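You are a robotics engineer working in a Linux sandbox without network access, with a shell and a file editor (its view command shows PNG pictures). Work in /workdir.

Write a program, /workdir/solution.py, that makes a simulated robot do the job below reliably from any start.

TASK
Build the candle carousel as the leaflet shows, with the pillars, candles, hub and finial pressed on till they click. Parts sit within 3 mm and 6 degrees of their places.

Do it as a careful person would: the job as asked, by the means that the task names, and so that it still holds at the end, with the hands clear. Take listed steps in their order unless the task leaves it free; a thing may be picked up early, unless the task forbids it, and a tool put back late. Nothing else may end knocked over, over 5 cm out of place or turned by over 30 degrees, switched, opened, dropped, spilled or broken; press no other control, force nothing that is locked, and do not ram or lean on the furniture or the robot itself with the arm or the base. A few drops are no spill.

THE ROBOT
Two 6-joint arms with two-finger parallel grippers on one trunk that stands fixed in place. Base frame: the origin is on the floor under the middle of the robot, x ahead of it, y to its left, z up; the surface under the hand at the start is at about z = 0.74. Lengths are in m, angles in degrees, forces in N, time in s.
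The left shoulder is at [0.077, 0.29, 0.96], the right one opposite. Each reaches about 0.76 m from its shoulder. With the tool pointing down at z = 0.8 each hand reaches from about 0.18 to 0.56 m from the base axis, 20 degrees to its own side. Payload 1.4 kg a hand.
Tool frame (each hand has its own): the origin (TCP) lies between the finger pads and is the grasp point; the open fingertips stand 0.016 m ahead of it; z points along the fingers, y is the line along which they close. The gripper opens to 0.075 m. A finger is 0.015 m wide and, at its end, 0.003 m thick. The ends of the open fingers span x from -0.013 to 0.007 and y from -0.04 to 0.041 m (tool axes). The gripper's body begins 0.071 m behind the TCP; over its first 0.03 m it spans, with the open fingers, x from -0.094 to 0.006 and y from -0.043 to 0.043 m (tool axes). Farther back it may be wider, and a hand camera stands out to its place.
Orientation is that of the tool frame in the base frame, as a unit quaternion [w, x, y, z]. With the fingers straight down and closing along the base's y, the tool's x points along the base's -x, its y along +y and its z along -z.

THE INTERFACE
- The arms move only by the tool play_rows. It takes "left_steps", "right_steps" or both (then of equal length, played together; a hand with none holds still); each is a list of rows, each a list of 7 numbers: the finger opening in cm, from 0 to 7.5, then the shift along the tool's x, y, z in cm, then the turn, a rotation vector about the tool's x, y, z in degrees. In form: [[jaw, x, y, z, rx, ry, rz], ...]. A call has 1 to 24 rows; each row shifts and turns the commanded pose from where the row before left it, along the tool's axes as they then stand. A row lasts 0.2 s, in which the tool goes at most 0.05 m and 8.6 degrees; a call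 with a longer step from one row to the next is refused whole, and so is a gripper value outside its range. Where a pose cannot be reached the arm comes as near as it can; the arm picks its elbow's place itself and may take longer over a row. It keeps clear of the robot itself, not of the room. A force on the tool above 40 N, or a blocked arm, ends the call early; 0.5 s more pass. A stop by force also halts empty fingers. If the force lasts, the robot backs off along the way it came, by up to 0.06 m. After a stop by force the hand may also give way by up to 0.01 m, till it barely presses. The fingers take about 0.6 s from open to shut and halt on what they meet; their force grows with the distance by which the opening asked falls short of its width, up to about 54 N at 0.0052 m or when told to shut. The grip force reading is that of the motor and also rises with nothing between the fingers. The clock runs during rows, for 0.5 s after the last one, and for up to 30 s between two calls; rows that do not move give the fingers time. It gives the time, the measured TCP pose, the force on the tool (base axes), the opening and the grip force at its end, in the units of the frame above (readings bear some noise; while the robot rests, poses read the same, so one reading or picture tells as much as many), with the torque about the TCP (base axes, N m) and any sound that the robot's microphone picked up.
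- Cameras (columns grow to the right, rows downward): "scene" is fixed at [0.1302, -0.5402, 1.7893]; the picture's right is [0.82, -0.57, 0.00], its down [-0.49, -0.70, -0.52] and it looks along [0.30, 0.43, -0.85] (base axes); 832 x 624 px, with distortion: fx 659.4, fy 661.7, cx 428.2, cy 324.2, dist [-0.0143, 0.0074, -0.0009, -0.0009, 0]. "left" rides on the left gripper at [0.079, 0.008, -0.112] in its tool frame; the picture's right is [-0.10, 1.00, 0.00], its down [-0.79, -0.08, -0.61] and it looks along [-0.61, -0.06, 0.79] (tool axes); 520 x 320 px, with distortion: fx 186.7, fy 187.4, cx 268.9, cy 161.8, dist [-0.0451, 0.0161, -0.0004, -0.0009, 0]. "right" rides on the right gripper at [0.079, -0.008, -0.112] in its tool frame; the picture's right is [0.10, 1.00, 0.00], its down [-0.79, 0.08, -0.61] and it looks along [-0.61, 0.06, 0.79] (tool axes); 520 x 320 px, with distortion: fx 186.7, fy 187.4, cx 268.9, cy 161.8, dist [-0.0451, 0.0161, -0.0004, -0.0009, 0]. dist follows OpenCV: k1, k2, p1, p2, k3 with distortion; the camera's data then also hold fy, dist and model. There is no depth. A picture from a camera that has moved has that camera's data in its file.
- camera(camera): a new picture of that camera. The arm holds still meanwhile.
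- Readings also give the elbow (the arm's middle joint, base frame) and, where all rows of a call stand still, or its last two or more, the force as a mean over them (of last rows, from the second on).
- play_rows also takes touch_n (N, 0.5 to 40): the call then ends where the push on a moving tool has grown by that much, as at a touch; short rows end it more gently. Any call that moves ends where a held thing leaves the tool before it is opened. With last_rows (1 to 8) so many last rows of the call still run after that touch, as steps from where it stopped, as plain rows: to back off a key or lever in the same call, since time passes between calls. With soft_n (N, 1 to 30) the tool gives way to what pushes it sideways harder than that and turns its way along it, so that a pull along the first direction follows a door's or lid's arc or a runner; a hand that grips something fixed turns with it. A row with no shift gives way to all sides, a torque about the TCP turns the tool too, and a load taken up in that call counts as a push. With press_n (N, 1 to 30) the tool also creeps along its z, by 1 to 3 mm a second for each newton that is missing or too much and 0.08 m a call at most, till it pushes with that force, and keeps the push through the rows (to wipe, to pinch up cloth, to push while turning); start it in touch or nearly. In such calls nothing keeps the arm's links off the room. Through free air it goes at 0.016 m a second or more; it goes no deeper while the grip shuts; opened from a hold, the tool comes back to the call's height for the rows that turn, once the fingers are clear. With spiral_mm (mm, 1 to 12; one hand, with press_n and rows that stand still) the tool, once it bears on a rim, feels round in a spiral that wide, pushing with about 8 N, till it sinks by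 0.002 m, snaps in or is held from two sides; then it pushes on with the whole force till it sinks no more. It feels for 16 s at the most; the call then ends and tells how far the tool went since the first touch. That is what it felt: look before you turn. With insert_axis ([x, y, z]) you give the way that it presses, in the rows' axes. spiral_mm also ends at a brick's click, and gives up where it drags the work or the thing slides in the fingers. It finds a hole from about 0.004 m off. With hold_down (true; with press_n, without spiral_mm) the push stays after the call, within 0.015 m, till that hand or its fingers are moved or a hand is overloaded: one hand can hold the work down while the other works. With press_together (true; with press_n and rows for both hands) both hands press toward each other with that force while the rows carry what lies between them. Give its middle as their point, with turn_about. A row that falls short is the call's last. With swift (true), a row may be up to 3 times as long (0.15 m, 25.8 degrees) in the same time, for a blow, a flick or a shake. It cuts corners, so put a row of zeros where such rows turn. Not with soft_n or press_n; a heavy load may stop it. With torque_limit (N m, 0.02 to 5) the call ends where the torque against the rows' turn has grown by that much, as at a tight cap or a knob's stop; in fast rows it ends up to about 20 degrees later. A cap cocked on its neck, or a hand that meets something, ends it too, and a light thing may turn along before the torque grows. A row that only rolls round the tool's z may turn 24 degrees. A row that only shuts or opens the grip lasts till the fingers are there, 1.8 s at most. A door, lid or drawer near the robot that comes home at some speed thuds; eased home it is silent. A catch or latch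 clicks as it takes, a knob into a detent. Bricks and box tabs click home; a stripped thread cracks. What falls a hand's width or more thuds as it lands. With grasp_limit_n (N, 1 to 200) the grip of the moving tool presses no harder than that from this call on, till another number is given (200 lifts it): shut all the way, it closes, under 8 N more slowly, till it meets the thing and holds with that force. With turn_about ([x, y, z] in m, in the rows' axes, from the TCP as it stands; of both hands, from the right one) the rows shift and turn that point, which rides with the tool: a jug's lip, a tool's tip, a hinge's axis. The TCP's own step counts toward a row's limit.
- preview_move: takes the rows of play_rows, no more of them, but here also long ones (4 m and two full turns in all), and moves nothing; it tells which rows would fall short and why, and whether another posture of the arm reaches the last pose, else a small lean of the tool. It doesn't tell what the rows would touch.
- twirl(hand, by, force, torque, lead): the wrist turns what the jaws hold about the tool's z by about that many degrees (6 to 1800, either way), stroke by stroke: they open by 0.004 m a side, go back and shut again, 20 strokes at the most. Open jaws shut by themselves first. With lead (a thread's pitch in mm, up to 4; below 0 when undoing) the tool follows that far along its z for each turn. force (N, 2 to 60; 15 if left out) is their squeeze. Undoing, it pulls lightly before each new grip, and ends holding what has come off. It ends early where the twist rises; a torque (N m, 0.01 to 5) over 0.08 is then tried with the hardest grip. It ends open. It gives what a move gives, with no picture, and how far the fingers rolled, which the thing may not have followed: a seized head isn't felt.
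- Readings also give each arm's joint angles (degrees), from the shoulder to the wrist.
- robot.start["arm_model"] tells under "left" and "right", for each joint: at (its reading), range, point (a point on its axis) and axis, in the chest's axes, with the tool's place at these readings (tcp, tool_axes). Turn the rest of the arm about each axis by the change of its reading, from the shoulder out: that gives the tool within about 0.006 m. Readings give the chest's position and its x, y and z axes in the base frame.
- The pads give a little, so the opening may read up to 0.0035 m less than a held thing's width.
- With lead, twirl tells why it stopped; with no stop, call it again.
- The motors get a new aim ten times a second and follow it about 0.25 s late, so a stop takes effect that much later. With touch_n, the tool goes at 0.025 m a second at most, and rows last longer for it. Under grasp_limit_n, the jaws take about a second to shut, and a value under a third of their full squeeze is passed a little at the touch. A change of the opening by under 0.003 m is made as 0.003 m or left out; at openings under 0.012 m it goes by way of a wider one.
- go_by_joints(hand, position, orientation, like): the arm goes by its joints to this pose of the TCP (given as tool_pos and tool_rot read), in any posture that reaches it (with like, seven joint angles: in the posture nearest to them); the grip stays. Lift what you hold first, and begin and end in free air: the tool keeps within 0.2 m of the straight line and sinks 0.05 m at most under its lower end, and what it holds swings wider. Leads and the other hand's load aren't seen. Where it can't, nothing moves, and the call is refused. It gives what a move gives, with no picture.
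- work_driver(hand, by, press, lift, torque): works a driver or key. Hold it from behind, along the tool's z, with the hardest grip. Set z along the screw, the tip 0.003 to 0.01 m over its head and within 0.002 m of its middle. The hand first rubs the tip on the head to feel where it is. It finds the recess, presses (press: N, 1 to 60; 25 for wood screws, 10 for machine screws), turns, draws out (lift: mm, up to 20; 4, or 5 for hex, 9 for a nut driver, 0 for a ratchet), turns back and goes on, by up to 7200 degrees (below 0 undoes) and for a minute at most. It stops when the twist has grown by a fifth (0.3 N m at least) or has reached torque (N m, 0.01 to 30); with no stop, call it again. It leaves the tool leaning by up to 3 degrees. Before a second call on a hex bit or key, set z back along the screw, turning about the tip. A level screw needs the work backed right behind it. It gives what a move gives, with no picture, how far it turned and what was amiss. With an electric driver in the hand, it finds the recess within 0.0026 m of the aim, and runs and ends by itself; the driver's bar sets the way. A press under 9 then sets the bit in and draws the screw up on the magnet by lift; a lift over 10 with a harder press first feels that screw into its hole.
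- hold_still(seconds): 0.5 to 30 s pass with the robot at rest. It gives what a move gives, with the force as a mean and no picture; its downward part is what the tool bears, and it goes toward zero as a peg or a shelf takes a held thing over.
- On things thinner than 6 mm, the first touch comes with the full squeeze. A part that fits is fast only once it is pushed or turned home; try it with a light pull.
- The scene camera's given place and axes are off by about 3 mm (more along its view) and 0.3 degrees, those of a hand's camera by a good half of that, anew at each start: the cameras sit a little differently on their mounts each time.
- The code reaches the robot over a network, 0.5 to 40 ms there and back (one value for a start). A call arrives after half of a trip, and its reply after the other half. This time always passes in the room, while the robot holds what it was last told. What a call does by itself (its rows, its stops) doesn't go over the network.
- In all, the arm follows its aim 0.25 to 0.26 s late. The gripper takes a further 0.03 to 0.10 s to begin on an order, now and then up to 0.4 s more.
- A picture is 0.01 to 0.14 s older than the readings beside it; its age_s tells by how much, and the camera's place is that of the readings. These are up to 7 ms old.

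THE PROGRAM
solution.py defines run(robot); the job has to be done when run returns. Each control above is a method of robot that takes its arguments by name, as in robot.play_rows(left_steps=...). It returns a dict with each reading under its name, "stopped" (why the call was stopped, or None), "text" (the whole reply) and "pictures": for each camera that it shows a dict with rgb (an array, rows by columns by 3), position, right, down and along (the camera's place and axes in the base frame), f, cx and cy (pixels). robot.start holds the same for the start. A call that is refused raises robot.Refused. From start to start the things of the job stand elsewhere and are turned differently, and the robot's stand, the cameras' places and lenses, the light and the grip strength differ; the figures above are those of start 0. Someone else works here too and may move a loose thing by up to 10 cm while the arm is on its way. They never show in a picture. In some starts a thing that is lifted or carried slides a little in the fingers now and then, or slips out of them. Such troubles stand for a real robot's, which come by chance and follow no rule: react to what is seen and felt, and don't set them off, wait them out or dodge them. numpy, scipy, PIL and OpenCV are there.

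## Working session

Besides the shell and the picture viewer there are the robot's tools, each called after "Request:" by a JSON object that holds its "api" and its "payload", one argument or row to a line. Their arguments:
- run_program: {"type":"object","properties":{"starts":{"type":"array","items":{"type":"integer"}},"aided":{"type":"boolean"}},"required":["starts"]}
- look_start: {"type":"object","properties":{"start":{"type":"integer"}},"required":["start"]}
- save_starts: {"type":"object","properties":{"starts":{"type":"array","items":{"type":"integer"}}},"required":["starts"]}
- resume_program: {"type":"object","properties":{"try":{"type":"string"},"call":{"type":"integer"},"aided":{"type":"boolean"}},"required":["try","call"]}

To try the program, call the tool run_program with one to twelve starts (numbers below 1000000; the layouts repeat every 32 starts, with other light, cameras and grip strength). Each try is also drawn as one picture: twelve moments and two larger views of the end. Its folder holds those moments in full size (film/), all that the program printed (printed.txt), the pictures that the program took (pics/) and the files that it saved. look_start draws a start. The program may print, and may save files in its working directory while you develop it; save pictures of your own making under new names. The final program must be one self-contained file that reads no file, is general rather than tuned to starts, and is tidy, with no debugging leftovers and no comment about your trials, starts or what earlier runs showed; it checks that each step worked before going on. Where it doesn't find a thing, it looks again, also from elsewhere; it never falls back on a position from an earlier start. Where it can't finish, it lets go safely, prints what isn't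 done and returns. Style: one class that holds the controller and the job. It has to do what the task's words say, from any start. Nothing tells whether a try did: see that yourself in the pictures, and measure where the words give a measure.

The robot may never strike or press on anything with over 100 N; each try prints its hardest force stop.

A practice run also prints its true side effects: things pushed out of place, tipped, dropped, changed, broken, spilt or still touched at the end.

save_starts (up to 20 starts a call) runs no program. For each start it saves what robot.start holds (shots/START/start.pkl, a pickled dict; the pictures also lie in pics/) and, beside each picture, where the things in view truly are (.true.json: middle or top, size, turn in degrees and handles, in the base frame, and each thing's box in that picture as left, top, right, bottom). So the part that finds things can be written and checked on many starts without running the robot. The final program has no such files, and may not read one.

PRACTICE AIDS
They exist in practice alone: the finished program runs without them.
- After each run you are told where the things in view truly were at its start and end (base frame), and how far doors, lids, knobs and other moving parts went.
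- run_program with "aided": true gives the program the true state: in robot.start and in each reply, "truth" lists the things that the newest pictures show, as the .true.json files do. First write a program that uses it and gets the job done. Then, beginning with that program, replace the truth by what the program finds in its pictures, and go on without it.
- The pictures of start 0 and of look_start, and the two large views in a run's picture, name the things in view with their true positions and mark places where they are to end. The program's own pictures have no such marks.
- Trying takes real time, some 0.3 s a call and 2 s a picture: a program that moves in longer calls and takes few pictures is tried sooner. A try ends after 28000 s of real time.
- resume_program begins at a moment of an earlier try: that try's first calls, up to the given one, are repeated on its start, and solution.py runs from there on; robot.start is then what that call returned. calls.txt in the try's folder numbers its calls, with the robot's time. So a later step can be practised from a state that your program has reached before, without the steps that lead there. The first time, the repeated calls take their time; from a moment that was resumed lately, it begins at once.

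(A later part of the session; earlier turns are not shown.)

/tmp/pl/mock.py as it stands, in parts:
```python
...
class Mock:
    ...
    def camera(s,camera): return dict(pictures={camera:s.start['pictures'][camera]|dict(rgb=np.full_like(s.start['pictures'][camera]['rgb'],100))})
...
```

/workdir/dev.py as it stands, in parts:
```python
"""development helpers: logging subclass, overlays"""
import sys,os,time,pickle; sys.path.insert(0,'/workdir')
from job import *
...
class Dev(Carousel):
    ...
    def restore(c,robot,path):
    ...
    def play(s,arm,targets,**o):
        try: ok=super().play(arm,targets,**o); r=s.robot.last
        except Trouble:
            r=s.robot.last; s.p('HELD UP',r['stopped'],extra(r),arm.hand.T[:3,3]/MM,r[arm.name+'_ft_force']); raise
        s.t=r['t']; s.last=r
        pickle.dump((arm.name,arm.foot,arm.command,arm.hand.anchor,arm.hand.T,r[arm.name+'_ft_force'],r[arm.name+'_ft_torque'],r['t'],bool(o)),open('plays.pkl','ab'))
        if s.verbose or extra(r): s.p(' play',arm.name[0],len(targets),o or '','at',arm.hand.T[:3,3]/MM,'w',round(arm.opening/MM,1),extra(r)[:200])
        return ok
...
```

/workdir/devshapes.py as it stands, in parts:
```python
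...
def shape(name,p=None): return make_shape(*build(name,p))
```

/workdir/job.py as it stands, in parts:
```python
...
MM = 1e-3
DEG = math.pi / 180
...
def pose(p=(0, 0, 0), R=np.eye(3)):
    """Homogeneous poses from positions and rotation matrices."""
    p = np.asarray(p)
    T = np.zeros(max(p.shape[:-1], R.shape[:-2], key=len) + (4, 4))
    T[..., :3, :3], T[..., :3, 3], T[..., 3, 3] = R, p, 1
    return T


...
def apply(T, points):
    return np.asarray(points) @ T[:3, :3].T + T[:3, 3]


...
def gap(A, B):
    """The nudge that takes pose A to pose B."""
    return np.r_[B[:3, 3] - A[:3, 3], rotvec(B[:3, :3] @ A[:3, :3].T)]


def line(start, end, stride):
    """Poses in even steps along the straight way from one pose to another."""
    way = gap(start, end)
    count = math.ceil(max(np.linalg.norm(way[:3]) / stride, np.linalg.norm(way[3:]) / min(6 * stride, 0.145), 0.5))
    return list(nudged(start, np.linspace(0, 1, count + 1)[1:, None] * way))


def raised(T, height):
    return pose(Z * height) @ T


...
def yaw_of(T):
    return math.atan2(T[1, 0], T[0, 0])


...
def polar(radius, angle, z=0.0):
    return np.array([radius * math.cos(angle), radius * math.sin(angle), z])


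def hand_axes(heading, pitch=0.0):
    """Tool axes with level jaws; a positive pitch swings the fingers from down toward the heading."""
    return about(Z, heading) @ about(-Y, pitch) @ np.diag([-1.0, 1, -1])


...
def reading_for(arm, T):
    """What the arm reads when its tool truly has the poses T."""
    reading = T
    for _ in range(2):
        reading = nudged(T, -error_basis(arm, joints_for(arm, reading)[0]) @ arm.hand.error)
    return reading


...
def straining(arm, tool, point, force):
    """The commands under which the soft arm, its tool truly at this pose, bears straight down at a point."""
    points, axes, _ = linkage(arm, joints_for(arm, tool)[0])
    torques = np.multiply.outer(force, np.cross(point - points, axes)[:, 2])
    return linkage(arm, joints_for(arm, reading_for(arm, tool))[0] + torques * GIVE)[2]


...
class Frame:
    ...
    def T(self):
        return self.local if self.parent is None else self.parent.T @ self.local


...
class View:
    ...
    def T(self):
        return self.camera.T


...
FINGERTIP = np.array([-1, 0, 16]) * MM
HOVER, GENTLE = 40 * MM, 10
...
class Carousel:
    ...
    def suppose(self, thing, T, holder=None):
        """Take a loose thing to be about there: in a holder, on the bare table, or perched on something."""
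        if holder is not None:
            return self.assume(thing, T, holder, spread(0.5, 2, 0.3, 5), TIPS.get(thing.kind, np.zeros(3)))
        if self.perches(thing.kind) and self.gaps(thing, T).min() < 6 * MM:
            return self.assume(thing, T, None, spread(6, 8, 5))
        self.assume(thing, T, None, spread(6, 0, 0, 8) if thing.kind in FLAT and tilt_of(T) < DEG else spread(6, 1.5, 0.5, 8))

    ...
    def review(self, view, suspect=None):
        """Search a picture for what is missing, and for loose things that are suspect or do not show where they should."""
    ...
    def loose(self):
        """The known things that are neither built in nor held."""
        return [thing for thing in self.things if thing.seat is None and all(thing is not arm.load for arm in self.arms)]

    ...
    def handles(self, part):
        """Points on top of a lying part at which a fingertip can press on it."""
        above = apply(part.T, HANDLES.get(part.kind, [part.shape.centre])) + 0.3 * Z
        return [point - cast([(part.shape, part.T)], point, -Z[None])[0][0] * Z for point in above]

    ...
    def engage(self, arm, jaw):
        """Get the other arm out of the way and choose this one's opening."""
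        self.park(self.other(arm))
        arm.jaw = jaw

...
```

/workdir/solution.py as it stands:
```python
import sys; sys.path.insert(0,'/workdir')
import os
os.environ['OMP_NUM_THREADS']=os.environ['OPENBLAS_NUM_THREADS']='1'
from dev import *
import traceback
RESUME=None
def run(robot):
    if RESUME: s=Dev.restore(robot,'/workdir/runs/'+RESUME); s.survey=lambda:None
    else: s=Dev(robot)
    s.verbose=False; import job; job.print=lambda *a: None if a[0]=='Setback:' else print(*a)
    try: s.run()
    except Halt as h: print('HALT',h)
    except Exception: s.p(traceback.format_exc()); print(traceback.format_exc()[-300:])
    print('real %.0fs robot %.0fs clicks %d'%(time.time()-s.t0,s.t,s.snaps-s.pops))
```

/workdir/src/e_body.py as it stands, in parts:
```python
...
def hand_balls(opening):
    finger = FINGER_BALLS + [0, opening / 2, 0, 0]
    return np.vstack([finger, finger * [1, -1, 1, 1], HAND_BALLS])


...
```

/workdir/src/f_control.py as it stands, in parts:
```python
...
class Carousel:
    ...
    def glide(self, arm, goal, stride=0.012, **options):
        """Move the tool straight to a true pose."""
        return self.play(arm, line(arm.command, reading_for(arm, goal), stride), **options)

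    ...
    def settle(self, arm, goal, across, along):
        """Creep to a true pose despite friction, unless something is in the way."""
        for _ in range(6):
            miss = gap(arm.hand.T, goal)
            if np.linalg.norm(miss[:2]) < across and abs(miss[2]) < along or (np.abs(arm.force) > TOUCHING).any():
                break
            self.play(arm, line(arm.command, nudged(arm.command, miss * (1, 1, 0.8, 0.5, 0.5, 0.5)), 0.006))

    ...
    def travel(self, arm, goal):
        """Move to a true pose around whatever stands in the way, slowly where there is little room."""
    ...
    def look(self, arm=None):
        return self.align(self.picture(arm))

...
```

```bash
cd /workdir && ls runs/045_start16/*.ck && cat > exp_drag.py <<'E'
import sys; sys.path.insert(0,'/workdir')
import os
os.environ['OMP_NUM_THREADS']='1'
from dev import *
import traceback
def run(robot):
    s=Dev.restore(robot,'/workdir/runs/045_start16/'+sorted(os.path.basename(f) for f in __import__('glob').glob('/workdir/runs/045_start16/*.ck'))[0]); s.verbose=False
    arm=s.arms[0]; part=min((t for t in s.loose() if t.kind=='vane'),key=lambda t:np.linalg.norm(t.T[:2,3]-(.42,.53)))
    def truth():
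        r=s.robot.camera(camera='left'); c=apply(part.T,part.shape.centre)
        t=min((t for t in r['truth'] if t['name']=='vane'),key=lambda t:np.linalg.norm(np.subtract(t['centre'],c))); return np.r_[np.array(t['centre'][:2])/MM,t['yaw']]
    s.engage(arm,0)
    try:
      for pitch,force,ang in [(0,3.5,0),(0,3.5,180),(0,3.5,90),(0,3.5,270),(50,3.5,0),(50,3.5,180),(50,3.5,90),(50,3.5,270),(50,7,0),(50,7,180),(50,1.5,0),(50,1.5,180),(25,3.5,0),(25,3.5,180)]:
        point=s.handles(part)[0]; head=math.atan2(*(point-arm.foot)[1::-1]); R=hand_axes(head,pitch*DEG)
        tips=hand_balls(0)[hand_balls(0)[:,2]>14*MM,:3]@R.T; low=tips[tips[:,2].argmin()]-2*MM*Z
        start=pose(point-low,R)
        s.travel(arm,raised(start,HOVER)); s.review(s.look(arm)); a=truth(); start=pose(s.handles(part)[0]-low,R)
        shift=polar(.025,yaw_of(part.T)+ang*DEG)
        s.glide(arm,raised(start,8*MM),.008); s.settle(arm,raised(start,8*MM),2*MM,4*MM)
        P=lambda T,f:straining(arm,T,apply(T,FINGERTIP),f)
        s.play(arm,line(arm.command,P(start,0),.008)+[P(start,force*k/3) for k in (1,2,3,3)]); g0=gap(start,arm.hand.T)[:3]/MM; h0=arm.hand.T
        s.play(arm,[P(T,force) for T in line(start,pose(shift)@start,.005)]+[P(pose(shift)@start,force)]*2); g1=gap(h0,arm.hand.T)[:3]/MM
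        s.play(arm,[P(pose(shift)@start,force*k/3) for k in (2,1,0)]+line(P(pose(shift)@start,0),reading_for(arm,raised(pose(shift)@start,HOVER)),.008))
        b=truth(); print(pitch,force,ang,'land',g0,'hand',g1,'vane',b-a)
        s.suppose(part,pose(np.r_[(b-a)[:2]*MM,0])@part.T); s.review(s.look(arm))
    except Exception: print(traceback.format_exc()[-400:])
E
cp exp_drag.py solution.py
```

```text
runs/045_start16/c23.ck
runs/045_start16/c59.ck
```

Request:
{"api": "resume_program", "payload": {
  "try": "045_start16",
  "call": 23,
  "aided": true
}}

```text
start 16: the program ran to its end; ended at 110 s after 44 calls; force stops 1, the hardest at 40 N; side effects: none; picture: runs/046_start16/film.png
truly, at the start (base frame, m): carousel base middle [0.532, 0.021, 0.756], turned -85.0 degrees; turntable middle [0.427, -0.516, 0.83], turned -63.0 degrees; fir tree middle [0.311, -0.163, 0.771], turned -88.0 degrees; fir tree middle [0.354, 0.002, 0.771], turned 57.0 degrees; fir tree middle [0.317, -0.105, 0.771], turned 130.0 degrees; three-armed yoke middle [0.614, -0.341, 0.752], turned 21.0 degrees; vane middle [0.402, 0.351, 0.767], turned 9.0 degrees; vane middle [0.612, 0.457, 0.747], turned 54.0 degrees; vane middle [0.424, 0.203, 0.767], turned 9.0 degrees; vane middle [0.459, 0.504, 0.747], turned -21.0 degrees; vane middle [0.772, 0.301, 0.747], turned 94.0 degrees; vane middle [0.572, 0.225, 0.767], turned 9.0 degrees; pillar middle [0.473, -0.178, 0.825], turned -90.0 degrees; candle middle [0.418, -0.178, 0.783], turned -90.0 degrees; pillar middle [0.473, -0.23, 0.825], turned -90.0 degrees; candle middle [0.418, -0.23, 0.783], turned -90.0 degrees
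truly, at the end (base frame, m): carousel base middle [0.532, 0.021, 0.756], turned -85.0 degrees; turntable middle [0.427, -0.516, 0.83], turned -63.0 degrees; fir tree middle [0.311, -0.163, 0.771], turned -88.0 degrees; fir tree middle [0.354, 0.002, 0.771], turned 57.0 degrees; fir tree middle [0.317, -0.105, 0.771], turned 130.0 degrees; three-armed yoke middle [0.614, -0.341, 0.752], turned 21.0 degrees; vane middle [0.402, 0.351, 0.767], turned 9.0 degrees; vane middle [0.612, 0.457, 0.747], turned 54.0 degrees; vane middle [0.424, 0.203, 0.767], turned 9.0 degrees; vane middle [0.46, 0.445, 0.747], turned 43.0 degrees; vane middle [0.71, 0.427, 0.747], turned -35.0 degrees; vane middle [0.572, 0.225, 0.767], turned 9.0 degrees; pillar middle [0.473, -0.178, 0.825], turned -90.0 degrees; candle middle [0.418, -0.178, 0.783], turned -90.0 degrees; pillar middle [0.473, -0.23, 0.825], turned -90.0 degrees; candle middle [0.418, -0.23, 0.783], turned -90.0 degrees
0 3.5 0 land [ 3.2  5.  -0.5] hand [20.7 -8.3 -3.1] vane [ 4. 11. -7.]
0 3.5 180 land [ 5.2  3.1 -1.1] hand [-11.   10.2   1.8] vane [ 1. 11. -7.]
0 3.5 90 land [ 4.8  4.1 -0.2] hand [12.2 15.6 -2.2] vane [-9.  1. 12.]
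0 3.5 270 land [-1.1 -5.1 -0.1] hand [ -0.9 -24.3  -1. ] vane [ -6. -51.  38.]
m.hand.T)[:3]/MM
    ~~~~~~^^^^^^^^^^^^^^^^^^^^^^^^^^^^^^^^^^^^^^^^^^^^^^^^^^^^^^^^^^^^^^^^^^^^^^^^^^^^^^^^^^^^^^^^^^^^^
  File "/workdir/dev.py", line 95, in play
    try: ok=super().play(arm,targets,**o); r=s.robot.last
            ~~~~~~~~~~~~^^^^^^^^^^^^^^^^^
  File "/workdir/job.py", line 1378, in play
    raise Trouble(f"the {arm.name} arm was stopped")
job.Trouble: the left arm was stopped
```

```bash
cd /workdir && ls && wc -l src/*.py job.py
```

```text
RESUME
__pycache__
build.py
calib0.pkl
calib1.pkl
collect.py
colours.py
data
dev.py
devshapes.py
ed.py
exp.py
exp_drag.py
exp_press.py
exp_trunk.py
explib.py
job.py
kin.py
lg.sh
mkworld.py
mock.py
mont.py
moves.py
old
params.json
pics
play.pkl
probe.pkl
probe2.pkl
prof.py
rect.py
runs
shapefit.py
shots
show.py
sol_dev.py
solution.py
src
src_v41
src_v43
start0
t3.py
t4.py
t5.py
t6.py
t7.py
t8.py
t9.py
t_at.py
t_ck.py
t_det.py
t_dz.py
t_h.py
t_k.py
t_mock.py
t_pick.py
t_pick2.py
t_pl.py
t_plan.py
t_press.py
t_rep.py
t_rod.py
t_rp.py
t_rt.py
t_trunk.py
t_view.py
t_walk.py
t_walk2.py
t_why.py
topview.py
trunk.pkl
v
world0.pkl
    97 src/a2_kinematics.py
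   113 src/a_geometry.py
    53 src/b2_parts.py
   158 src/b_shapes.py
   117 src/c_camera.py
   188 src/d2_detect.py
   148 src/d_fit.py
   144 src/e2_grips.py
   142 src/e_body.py
   339 src/f_control.py
   221 src/g_find.py
   232 src/h_plan.py
   476 src/i_job.py
  2440 job.py
  4868 total
```

```bash
cd /workdir && cat src/e2_grips.py && cat dev.py
```

```text
from e_body import *
# ---------------------------------------------------------------- ways to hold the parts, and their places

PITCHES = np.arange(-130, 131, 10) * DEG
JAW_PLAY, PAD_GIVE = 14 * MM, 1.3 * MM
FINGERTIP = np.array([-1, 0, 16]) * MM
HOVER, GENTLE = 40 * MM, 10
ROD_TOP, ROD_OVER_PEGS, YOKE_TOP = 197 * MM * Z, 45 * MM, 157 * MM
KEYED = {kind: SYMMETRY[kind] for kind in ("vane", "yoke")}     # the other parts fit however they are spun


@dataclass(eq=False)
class Grip:
    """The tool's pose in the part's frame, the point between the pads, the part's width there, and a penalty.

    Jaws that shut a little askew on a square bar roll it, so that the grip becomes another. More askew they
    hold it by its edges, which only serves to move it about on the table.
    """
    hold: np.ndarray
    point: np.ndarray
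    width: float
    cost: float
    askew: bool = False
    becomes: "Grip" = None


def grips_at(point, width, depth, cost=0.0, heading=0.0, roll=0.0):
    """Grips at all pitches on a point (mm) that lies `depth` ahead of the TCP."""
    point = np.array(point) * MM
    holds = pose(point, about(X, roll) @ hand_axes(heading, PITCHES)) @ pose((2 * MM, 0, -depth * MM))
    return [Grip(hold, point, width * MM, cost, roll != 0) for hold in holds]


def vane_grips():
    grips = []
    for heading in (0, math.pi):
        for x, depth, cost in ((8, 9, 0), (8, 12, 0.3), (21, 9, 0.3), (21, 12, 0.6), (34, 13, 1.5)):
            square = grips_at((x, 0, 5.4), 9.8, depth, cost, heading)[6:21]
            grips += square
            for side in (-1, 1) if depth > 9 else ():
                rolling = grips_at((x, 0, 5.4), 9.8, depth, cost + 0.8, heading, side * 15 * DEG)[6:21]
                grips += [replace(grip, becomes=other) for grip, other in zip(rolling, square)]
                grips += grips_at((x, 0, 5.4), 13.8, depth, cost + 0.8, heading, side * 30 * DEG)[6:21]
    return grips


def yoke_grips():
    grips = [grip for heading in ALL_ROUND[:8] for grip in grips_at((0, 0, 19), 27.4, 9, 0, heading)]
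    grips += [grip for turn in (-90, 90) for grip in grips_at((0, 45, 7), 29.6, 11, 0.8, turn * DEG)]
    return grips + [grip for heading in ALL_ROUND for grip in grips_at((0, 73, 6), 28, 12, 3, heading)[7:20]]


GRIPS = {
    "turntable": grips_at((0, 0, 100), 14.2, 3) + grips_at((0, 0, 123), 16.2, 3, 0.1) + grips_at((0, 0, 165), 7.4, 3, 0.6),
    "tree": grips_at((0, 0, 24), 24, 7) + grips_at((0, 0, 37), 22, 7, 0.3) + grips_at((0, 0, 22), 24, 11.5, 0.6),
    "pillar": grips_at((0, 0, 85), 15.8, 3) + grips_at((0, 0, 110), 16.5, 3, 0.3) + grips_at((0, 0, 78), 16.4, 12, 1),
    "candle": grips_at((0, 0, 45), 13.8, 3) + grips_at((0, 0, 57), 13.8, 6, 0.3) + grips_at((0, 0, 45), 13.8, 13, 1),
    "yoke": yoke_grips(),
    "hub": grips_at((0, 0, 20), 56, 7),
    "vane": vane_grips(),
    "finial": grips_at((0, 0, 21), 18.6, 7) + grips_at((0, 0, 21), 18.6, 10.5, 0.2) + grips_at((0, 0, 20), 18.6, 13, 0.8),
}
JAWS = {kind: min(max(grip.width for grip in grips if not grip.askew) + JAW_PLAY, 0.075) for kind, grips in GRIPS.items()}


@functools.cache
def grip_table(kind):
    """For each grip on a kind of part: its penalty, and the index of the grip that it becomes."""
    index = {grip: k for k, grip in enumerate(GRIPS[kind])}
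    return np.array([grip.cost for grip in index]), np.array([index[grip.becomes or grip] for grip in index])


def rolling(part, heading):
    """How much a lying part would roll rather than slide if it were dragged that way."""
    return 0 if part.kind in HANDLES else np.linalg.norm(np.cross(part.T[:3, 2], polar(1, heading))) ** 2


def backed(tools, distance=HOVER):
    return tools @ pose(-distance * Z)


@dataclass(eq=False)
class Place:
    """A pose for a part on a host (or on the table), reached `depth` below its first touch and with some force."""
    host: Frame
    at: np.ndarray
    depth: float = 0
    force: float = 1

    @property
    def clicks(self):
        return self.force > 6

    @property
    def forces(self):
        """With which a part is pressed here, one after the other."""
        return self.force + 4 * np.arange(4 if self.clicks else int(self.force > 0))

    @property
    def T(self):
        return self.at if self.host is None else self.host.T @ self.at

    def height(self, part):
        return (inv(self.T) @ part.T)[2, 3]


def spots(places, z):
    return [pose(np.array([*place, z]) * MM) for place in places]


# In the leaflet's order: what bears each kind of part, where, how deep it goes in, and how hard it is pushed.
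SEATS = {"turntable": ("base", spots([(0, 0)], 4.3), 20 * MM, 2),
         "tree": ("turntable", list(spin(THIRDS) @ spots(TREE_SPOTS[:1], 24.2)), 8.3 * MM, 1),
         "pillar": ("base", spots(PILLAR_SPOTS, 6.6), 8.8 * MM, 13),
         "candle": ("base", spots(CUP_SPOTS, 19), 12 * MM, 16),
         "yoke": ("base", spots([(0, 0)], 147.3), 9.8 * MM, 0),
         "hub": ("turntable", spots([(0, 0)], 186.5), 11.8 * MM, 15),
         "vane": ("hub", list(spin(SIXTHS) @ spots([(18.9, 0)], 29.2)), 12 * MM, 2.5),
         "finial": ("hub", spots([(0, 0)], 29.2), 11.5 * MM, 14)}
SUNK, PROUD = 4.5 * MM, 2.2 * MM     # how deep a part is surely in its hole, and how high surely not home
POKED = {"tree": "tree", "vane": "vane", "finial": "vane"}     # by what the rotor is turned for each kind of part
# In the host's frame: the radius and height at which a fingertip pokes, and its lead at the start and at the touch.
POKES = {"tree": (38 * MM, 37 * MM, 55 * DEG, 28 * DEG), "vane": (50 * MM, 27 * MM, 28 * DEG, 11 * DEG)}
HANDLES = {"vane": np.array([(68, 0, 5), (95, 0, 5)]) * MM, "yoke": np.array([polar(55, a + 90 * DEG) for a in THIRDS]) * MM}
OUTLINE = make_shape(lathe([(0, 115), (92, 106), (92, 88), (172, 88), (172, 28), (214, 28), (214, 130), (240, 130)], DARK), [], 20)
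SOCKET_DEPTHS = {"pillar": 8.5 * MM, "tree": 8.6 * MM, "candle": 13 * MM, "turntable": 23 * MM, "vane": 12 * MM}
# Roll and pitch in which a part can be set down on the table, with a penalty.
STANDS = {"turntable": [(0, 25, 3)], "tree": [(0, 97.5, 1)], "pillar": [(0, 90, 3)], "candle": [(0, 0, 1), (0, 90, 3)],
          "yoke": [(0, 0, 0)], "hub": [(0, 0, 0)], "vane": [(-30, 8, 0)], "finial": [(0, 0, 1), (0, 85, 1)]}

TIPS = {"vane": -12 * MM * Z}
SEARCH = [polar(1.1 * MM * math.sqrt(k), 2.4 * k) for k in (0, 0, *range(2, 18))]
IN_HAND = np.array([1 * MM, 0.4 * MM, 1 * MM, 1 * DEG, 2.5 * DEG, 1 * DEG])
SLIDE = np.array([9 * MM, 0, 9 * MM, 0, 20 * DEG, 0])
GUIDED = spread(0.2, 0.1, 0.1, 3)      # the turntable's play under the yoke
FIRM = spread(0.2, 0.15, 0.1, 0.3)
PLAY = {"base": spread(0.7, 0, 0, 0.4), "turntable": spread(0.2, 1.5, 0.1, 3), "tree": spread(0.3, 1.5, 0.1, 1),
        "yoke": spread(0.5, 0.3, 0.3, 0.4), "vane": spread(0.3, 1.5, 0.2, 2), "candle": spread(0.2, 0.5, 0.1, 1),
        "finial": spread(0.2, 1, 0.1, 1)} | dict.fromkeys(("tray", "rack", "block"), spread(2, 0, 0, 1.5))

# Tool axes in which a shut gripper may touch things, and the lowest point of its tips in each.
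TOUCHES = (hand_axes(ALL_ROUND[:, None, None], PITCHES[13:21, None]) @ about(Z, np.arange(-2, 3) * 45 * DEG)).reshape(-1, 3, 3)
TIP_BALLS = TOUCHES @ hand_balls(0)[hand_balls(0)[:, 2] > 14 * MM, :3].T
TOUCH_POINTS = TIP_BALLS[np.arange(len(TOUCHES)), :, TIP_BALLS[:, 2].argmin(1)] - 2 * MM * Z
"""development helpers: logging subclass, overlays"""
import sys,os,time,pickle; sys.path.insert(0,'/workdir')
from job import *
np.set_printoptions(precision=1,suppress=True,linewidth=190)
def draw(view,things,scale=2,crop=None,only=None,col=(0,255,255)):
    im=cv2.resize(np.clip(view.image[...,::-1],0,255).astype(np.uint8),None,fx=scale,fy=scale,interpolation=cv2.INTER_CUBIC)
    eye=view.T[:3,3]; solids=[(t.shape,t.T) for t in things]
    for t,(sh,T) in zip(things,solids):
        if only is not None and t not in only: continue
        p,_=outline_points(sh,apply(inv(T),eye)); p=apply(T,p)
        uv=project(view,p); ok=in_picture(view,uv)
        if not ok.any(): continue
        p=p[ok];uv=uv[ok]
        dep=cast(solids,eye,unit(p-eye))[0]
        for u in uv[dep>np.linalg.norm(p-eye,axis=1)-1e-3]:
            x,y=np.round((u+0.5)*scale-0.5).astype(int); im[y:y+1+(scale>4),x:x+1+(scale>4)]=col
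    if crop is not None:
        x,y,w=crop; pad=int(w*scale)+2
        im=cv2.copyMakeBorder(im,pad,pad,pad,pad,0); x0=int((np.clip(x,0,view.image.shape[1])-w/2)*scale)+pad;y0=int((np.clip(y,0,view.image.shape[0])-w/2)*scale)+pad
        im=im[y0:y0+int(w*scale),x0:x0+int(w*scale)]
    return im
def tile(ims,cols,out='/workdir/v/m.png'):
    h=max(i.shape[0] for i in ims);w=max(i.shape[1] for i in ims);rows=(len(ims)+cols-1)//cols
    M=np.zeros((rows*h,cols*w,3),np.uint8)
    for k,i in enumerate(ims): M[k//cols*h:k//cols*h+i.shape[0],k%cols*w:k%cols*w+i.shape[1]]=i
    cv2.imwrite(out,M)
def extra(r):
    std=('t:','left_','right_','chest','left joints','right joints')
    return ' | '.join(l for l in r['text'].split('\n') if l and not l.startswith(std) and (not l.startswith('stops so') or r['stopped']))
def mm(d): return np.r_[d[:3]/MM,d[3:]/DEG]
class Counted:
    def __init__(s,r): s.r=r; s.calls=0; s.start=r.start; s.Refused=r.Refused; s.spent=0
    def __getattr__(s,n):
        f=getattr(s.r,n)
        def g(*a,**k):
            s.calls+=1; t=time.time()
            try:
                s.last=f(*a,**k); return s.last
            finally: s.spent+=time.time()-t
        return g
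class _P(pickle.Pickler):
    def persistent_id(s,o):
        if isinstance(o,Shape):
            for k,v in _shapes().items():
                if v is o: return k
class _U(pickle.Unpickler):
    def persistent_load(s,k): return _shapes()[k]
def _shapes(): return {**SHAPES,'f0':FINGER_SHAPES[0],'f1':FINGER_SHAPES[1],'palm':PALM_SHAPE}
class Halt(Exception): pass
MAXTROUBLE,MAXREAL,STOPAT=12,3300,('tree',)
class Dev(Carousel):
    def checkpoint(s,name):
        d={k:v for k,v in s.__dict__.items() if k not in('robot','f','last','survey','tried')}; d['tried']=[]; d['calls']=s.robot.calls
        _P(open(f'{name}.ck','wb')).dump(d); s.p('CHECKPOINT',name,'call',s.robot.calls,'real %.0f robot %.0f'%(time.time()-s.t0,s.robot.spent))
    @classmethod
    def restore(c,robot,path):
        s=c.__new__(c); s.__dict__.update(_U(open(path,'rb')).load()); s.robot=Counted(robot); s.robot.calls=s.calls; s.troubles=0; s.__dict__.setdefault('setbacks',0)
        if 'pressings' not in s.__dict__:
            s.pressings={t:(.1 if t.kind=='pillar' else 1.5) for t in s.kit if t.seat}
            for k,(h,ps,dp,f) in SEATS.items():
                for p,at in zip(s.seats[k],ps): p.at,p.depth,p.force=at,dp,f; p.__dict__.pop('clicks',None)
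        s.__dict__.setdefault('snaps',s.__dict__.get('clicks',0)); s.__dict__.setdefault('pops',0); s.__dict__.setdefault('served',set()); s.__dict__.setdefault('patience',15)
        for a in s.arms: a.force=np.zeros(3)
        for k,v in dict(restless=set(),homes=set(),attempt=pose(),failures=[]).items(): s.__dict__.setdefault(k,v)
        for k,(h,ps,dp,f) in SEATS.items():
            for p,at in zip(s.seats[k],ps): p.at,p.depth,p.force=at,dp,f
        s.f=open('log.txt','w'); s.t0=time.time(); os.makedirs('looks',exist_ok=True)
        seen=set()
        def walk(o):
            if id(o) in seen: return
            seen.add(id(o))
            if isinstance(o,Frame) and len(o.rows): o.error=s.state[o.rows[0]:o.rows[-1]+1]
            if isinstance(o,(list,tuple,set)): [walk(x) for x in o]
            elif isinstance(o,dict): [walk(x) for x in list(o.values())+list(o)]
            elif hasattr(o,'__dataclass_fields__') and not isinstance(o,Shape): [walk(x) for x in vars(o).values()]
        walk([v for k,v in s.__dict__.items() if k not in('robot','f')])
        if int(os.path.basename(os.path.dirname(path))[:3])<27:
            for a in s.arms:
                for j in ((0,5) if a.name=='left' else (4,)):
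                    k=a.hand.rows[j]; s.state[k]*=-1; s.covariance[k]*=-1; s.covariance[:,k]*=-1
                a.hand.basis=error_basis(a,a.joints)
        return s
    verbose=True
    def __init__(s,robot):
        s.f=open('log.txt','w'); s.n=0; s.t0=time.time(); s.t=0; os.makedirs('looks',exist_ok=True)
        super().__init__(Counted(robot))
    def note(s,*a):
        if a[0]=='STEP':
            s.f.write('\n'); s.checkpoint('c%d'%s.robot.calls); s.tried=[]
        s.p('  ',*a)
        s.troubles=getattr(s,'troubles',0)+(a[0] in('TROUBLE','REPRESS'))
        if s.troubles>MAXTROUBLE or time.time()-s.t0>MAXREAL or a[0]=='STEP' and a[1] in STOPAT or os.path.exists('/workdir/STOP'): raise Halt(a)
    def p(s,*a): print(f'[{s.t:.0f}]',*a,file=s.f,flush=True)
    def play(s,arm,targets,**o):
        try: ok=super().play(arm,targets,**o); r=s.robot.last
        except Trouble:
            r=s.robot.last; s.p('HELD UP',r['stopped'],extra(r),arm.hand.T[:3,3]/MM,r[arm.name+'_ft_force']); raise
        s.t=r['t']; s.last=r
        pickle.dump((arm.name,arm.foot,arm.command,arm.hand.anchor,arm.hand.T,r[arm.name+'_ft_force'],r[arm.name+'_ft_torque'],r['t'],bool(o)),open('plays.pkl','ab'))
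        if s.verbose or extra(r): s.p(' play',arm.name[0],len(targets),o or '','at',arm.hand.T[:3,3]/MM,'w',round(arm.opening/MM,1),extra(r)[:200])
        return ok
    def picture(s,arm=None):
        v=super().picture(arm); s.n+=1; v.cache['n']=s.n; return v
    def snap(s,v,tag=''):
        th=s.things+s.robot_parts
        pickle.dump(dict(image=np.clip(v.image,0,255).astype(np.uint8),K=v.K,dist=v.dist,T=v.T,tag=tag,things=[(t.kind,t.T) for t in th],hands=[a.hand.T for a in s.arms]),open(f'looks/{v.cache["n"]:03d}.pkl','wb'))
    def align(s,v):
        arm=next((a for a in s.arms if a.camera is v.camera),None); before=arm.hand.T if arm else s.scene.T; t=time.time()
        super().align(v); f=v.cache['found']
        s.p('LOOK',v.cache['n'],arm.name if arm else 'scene','moved',mm(gap(before,arm.hand.T if arm else s.scene.T)),'%.2fs'%(time.time()-t),' '.join('%s %.2f/%d'%(o.thing.kind[:4],*agreement([o])) for o in f if len(o.points)>15 and (agreement([o])[0]<.55 or arm and o.thing is arm.load)))
        s.snap(v); return v
def load_look(path):
    d=pickle.load(open(path,'rb')); v=View(d['image'].astype(np.float32),d['K'],d['dist'],Frame(d['T'])); th=[];k=0
    for kind,T in d['things']:
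        sh=FINGER_SHAPES[k%2] if kind=='finger' else PALM_SHAPE if kind=='palm' else SHAPES[kind]; k+=kind=='finger'
        th.append(Frame(T,None,kind,sh))
    return v,th,d
```

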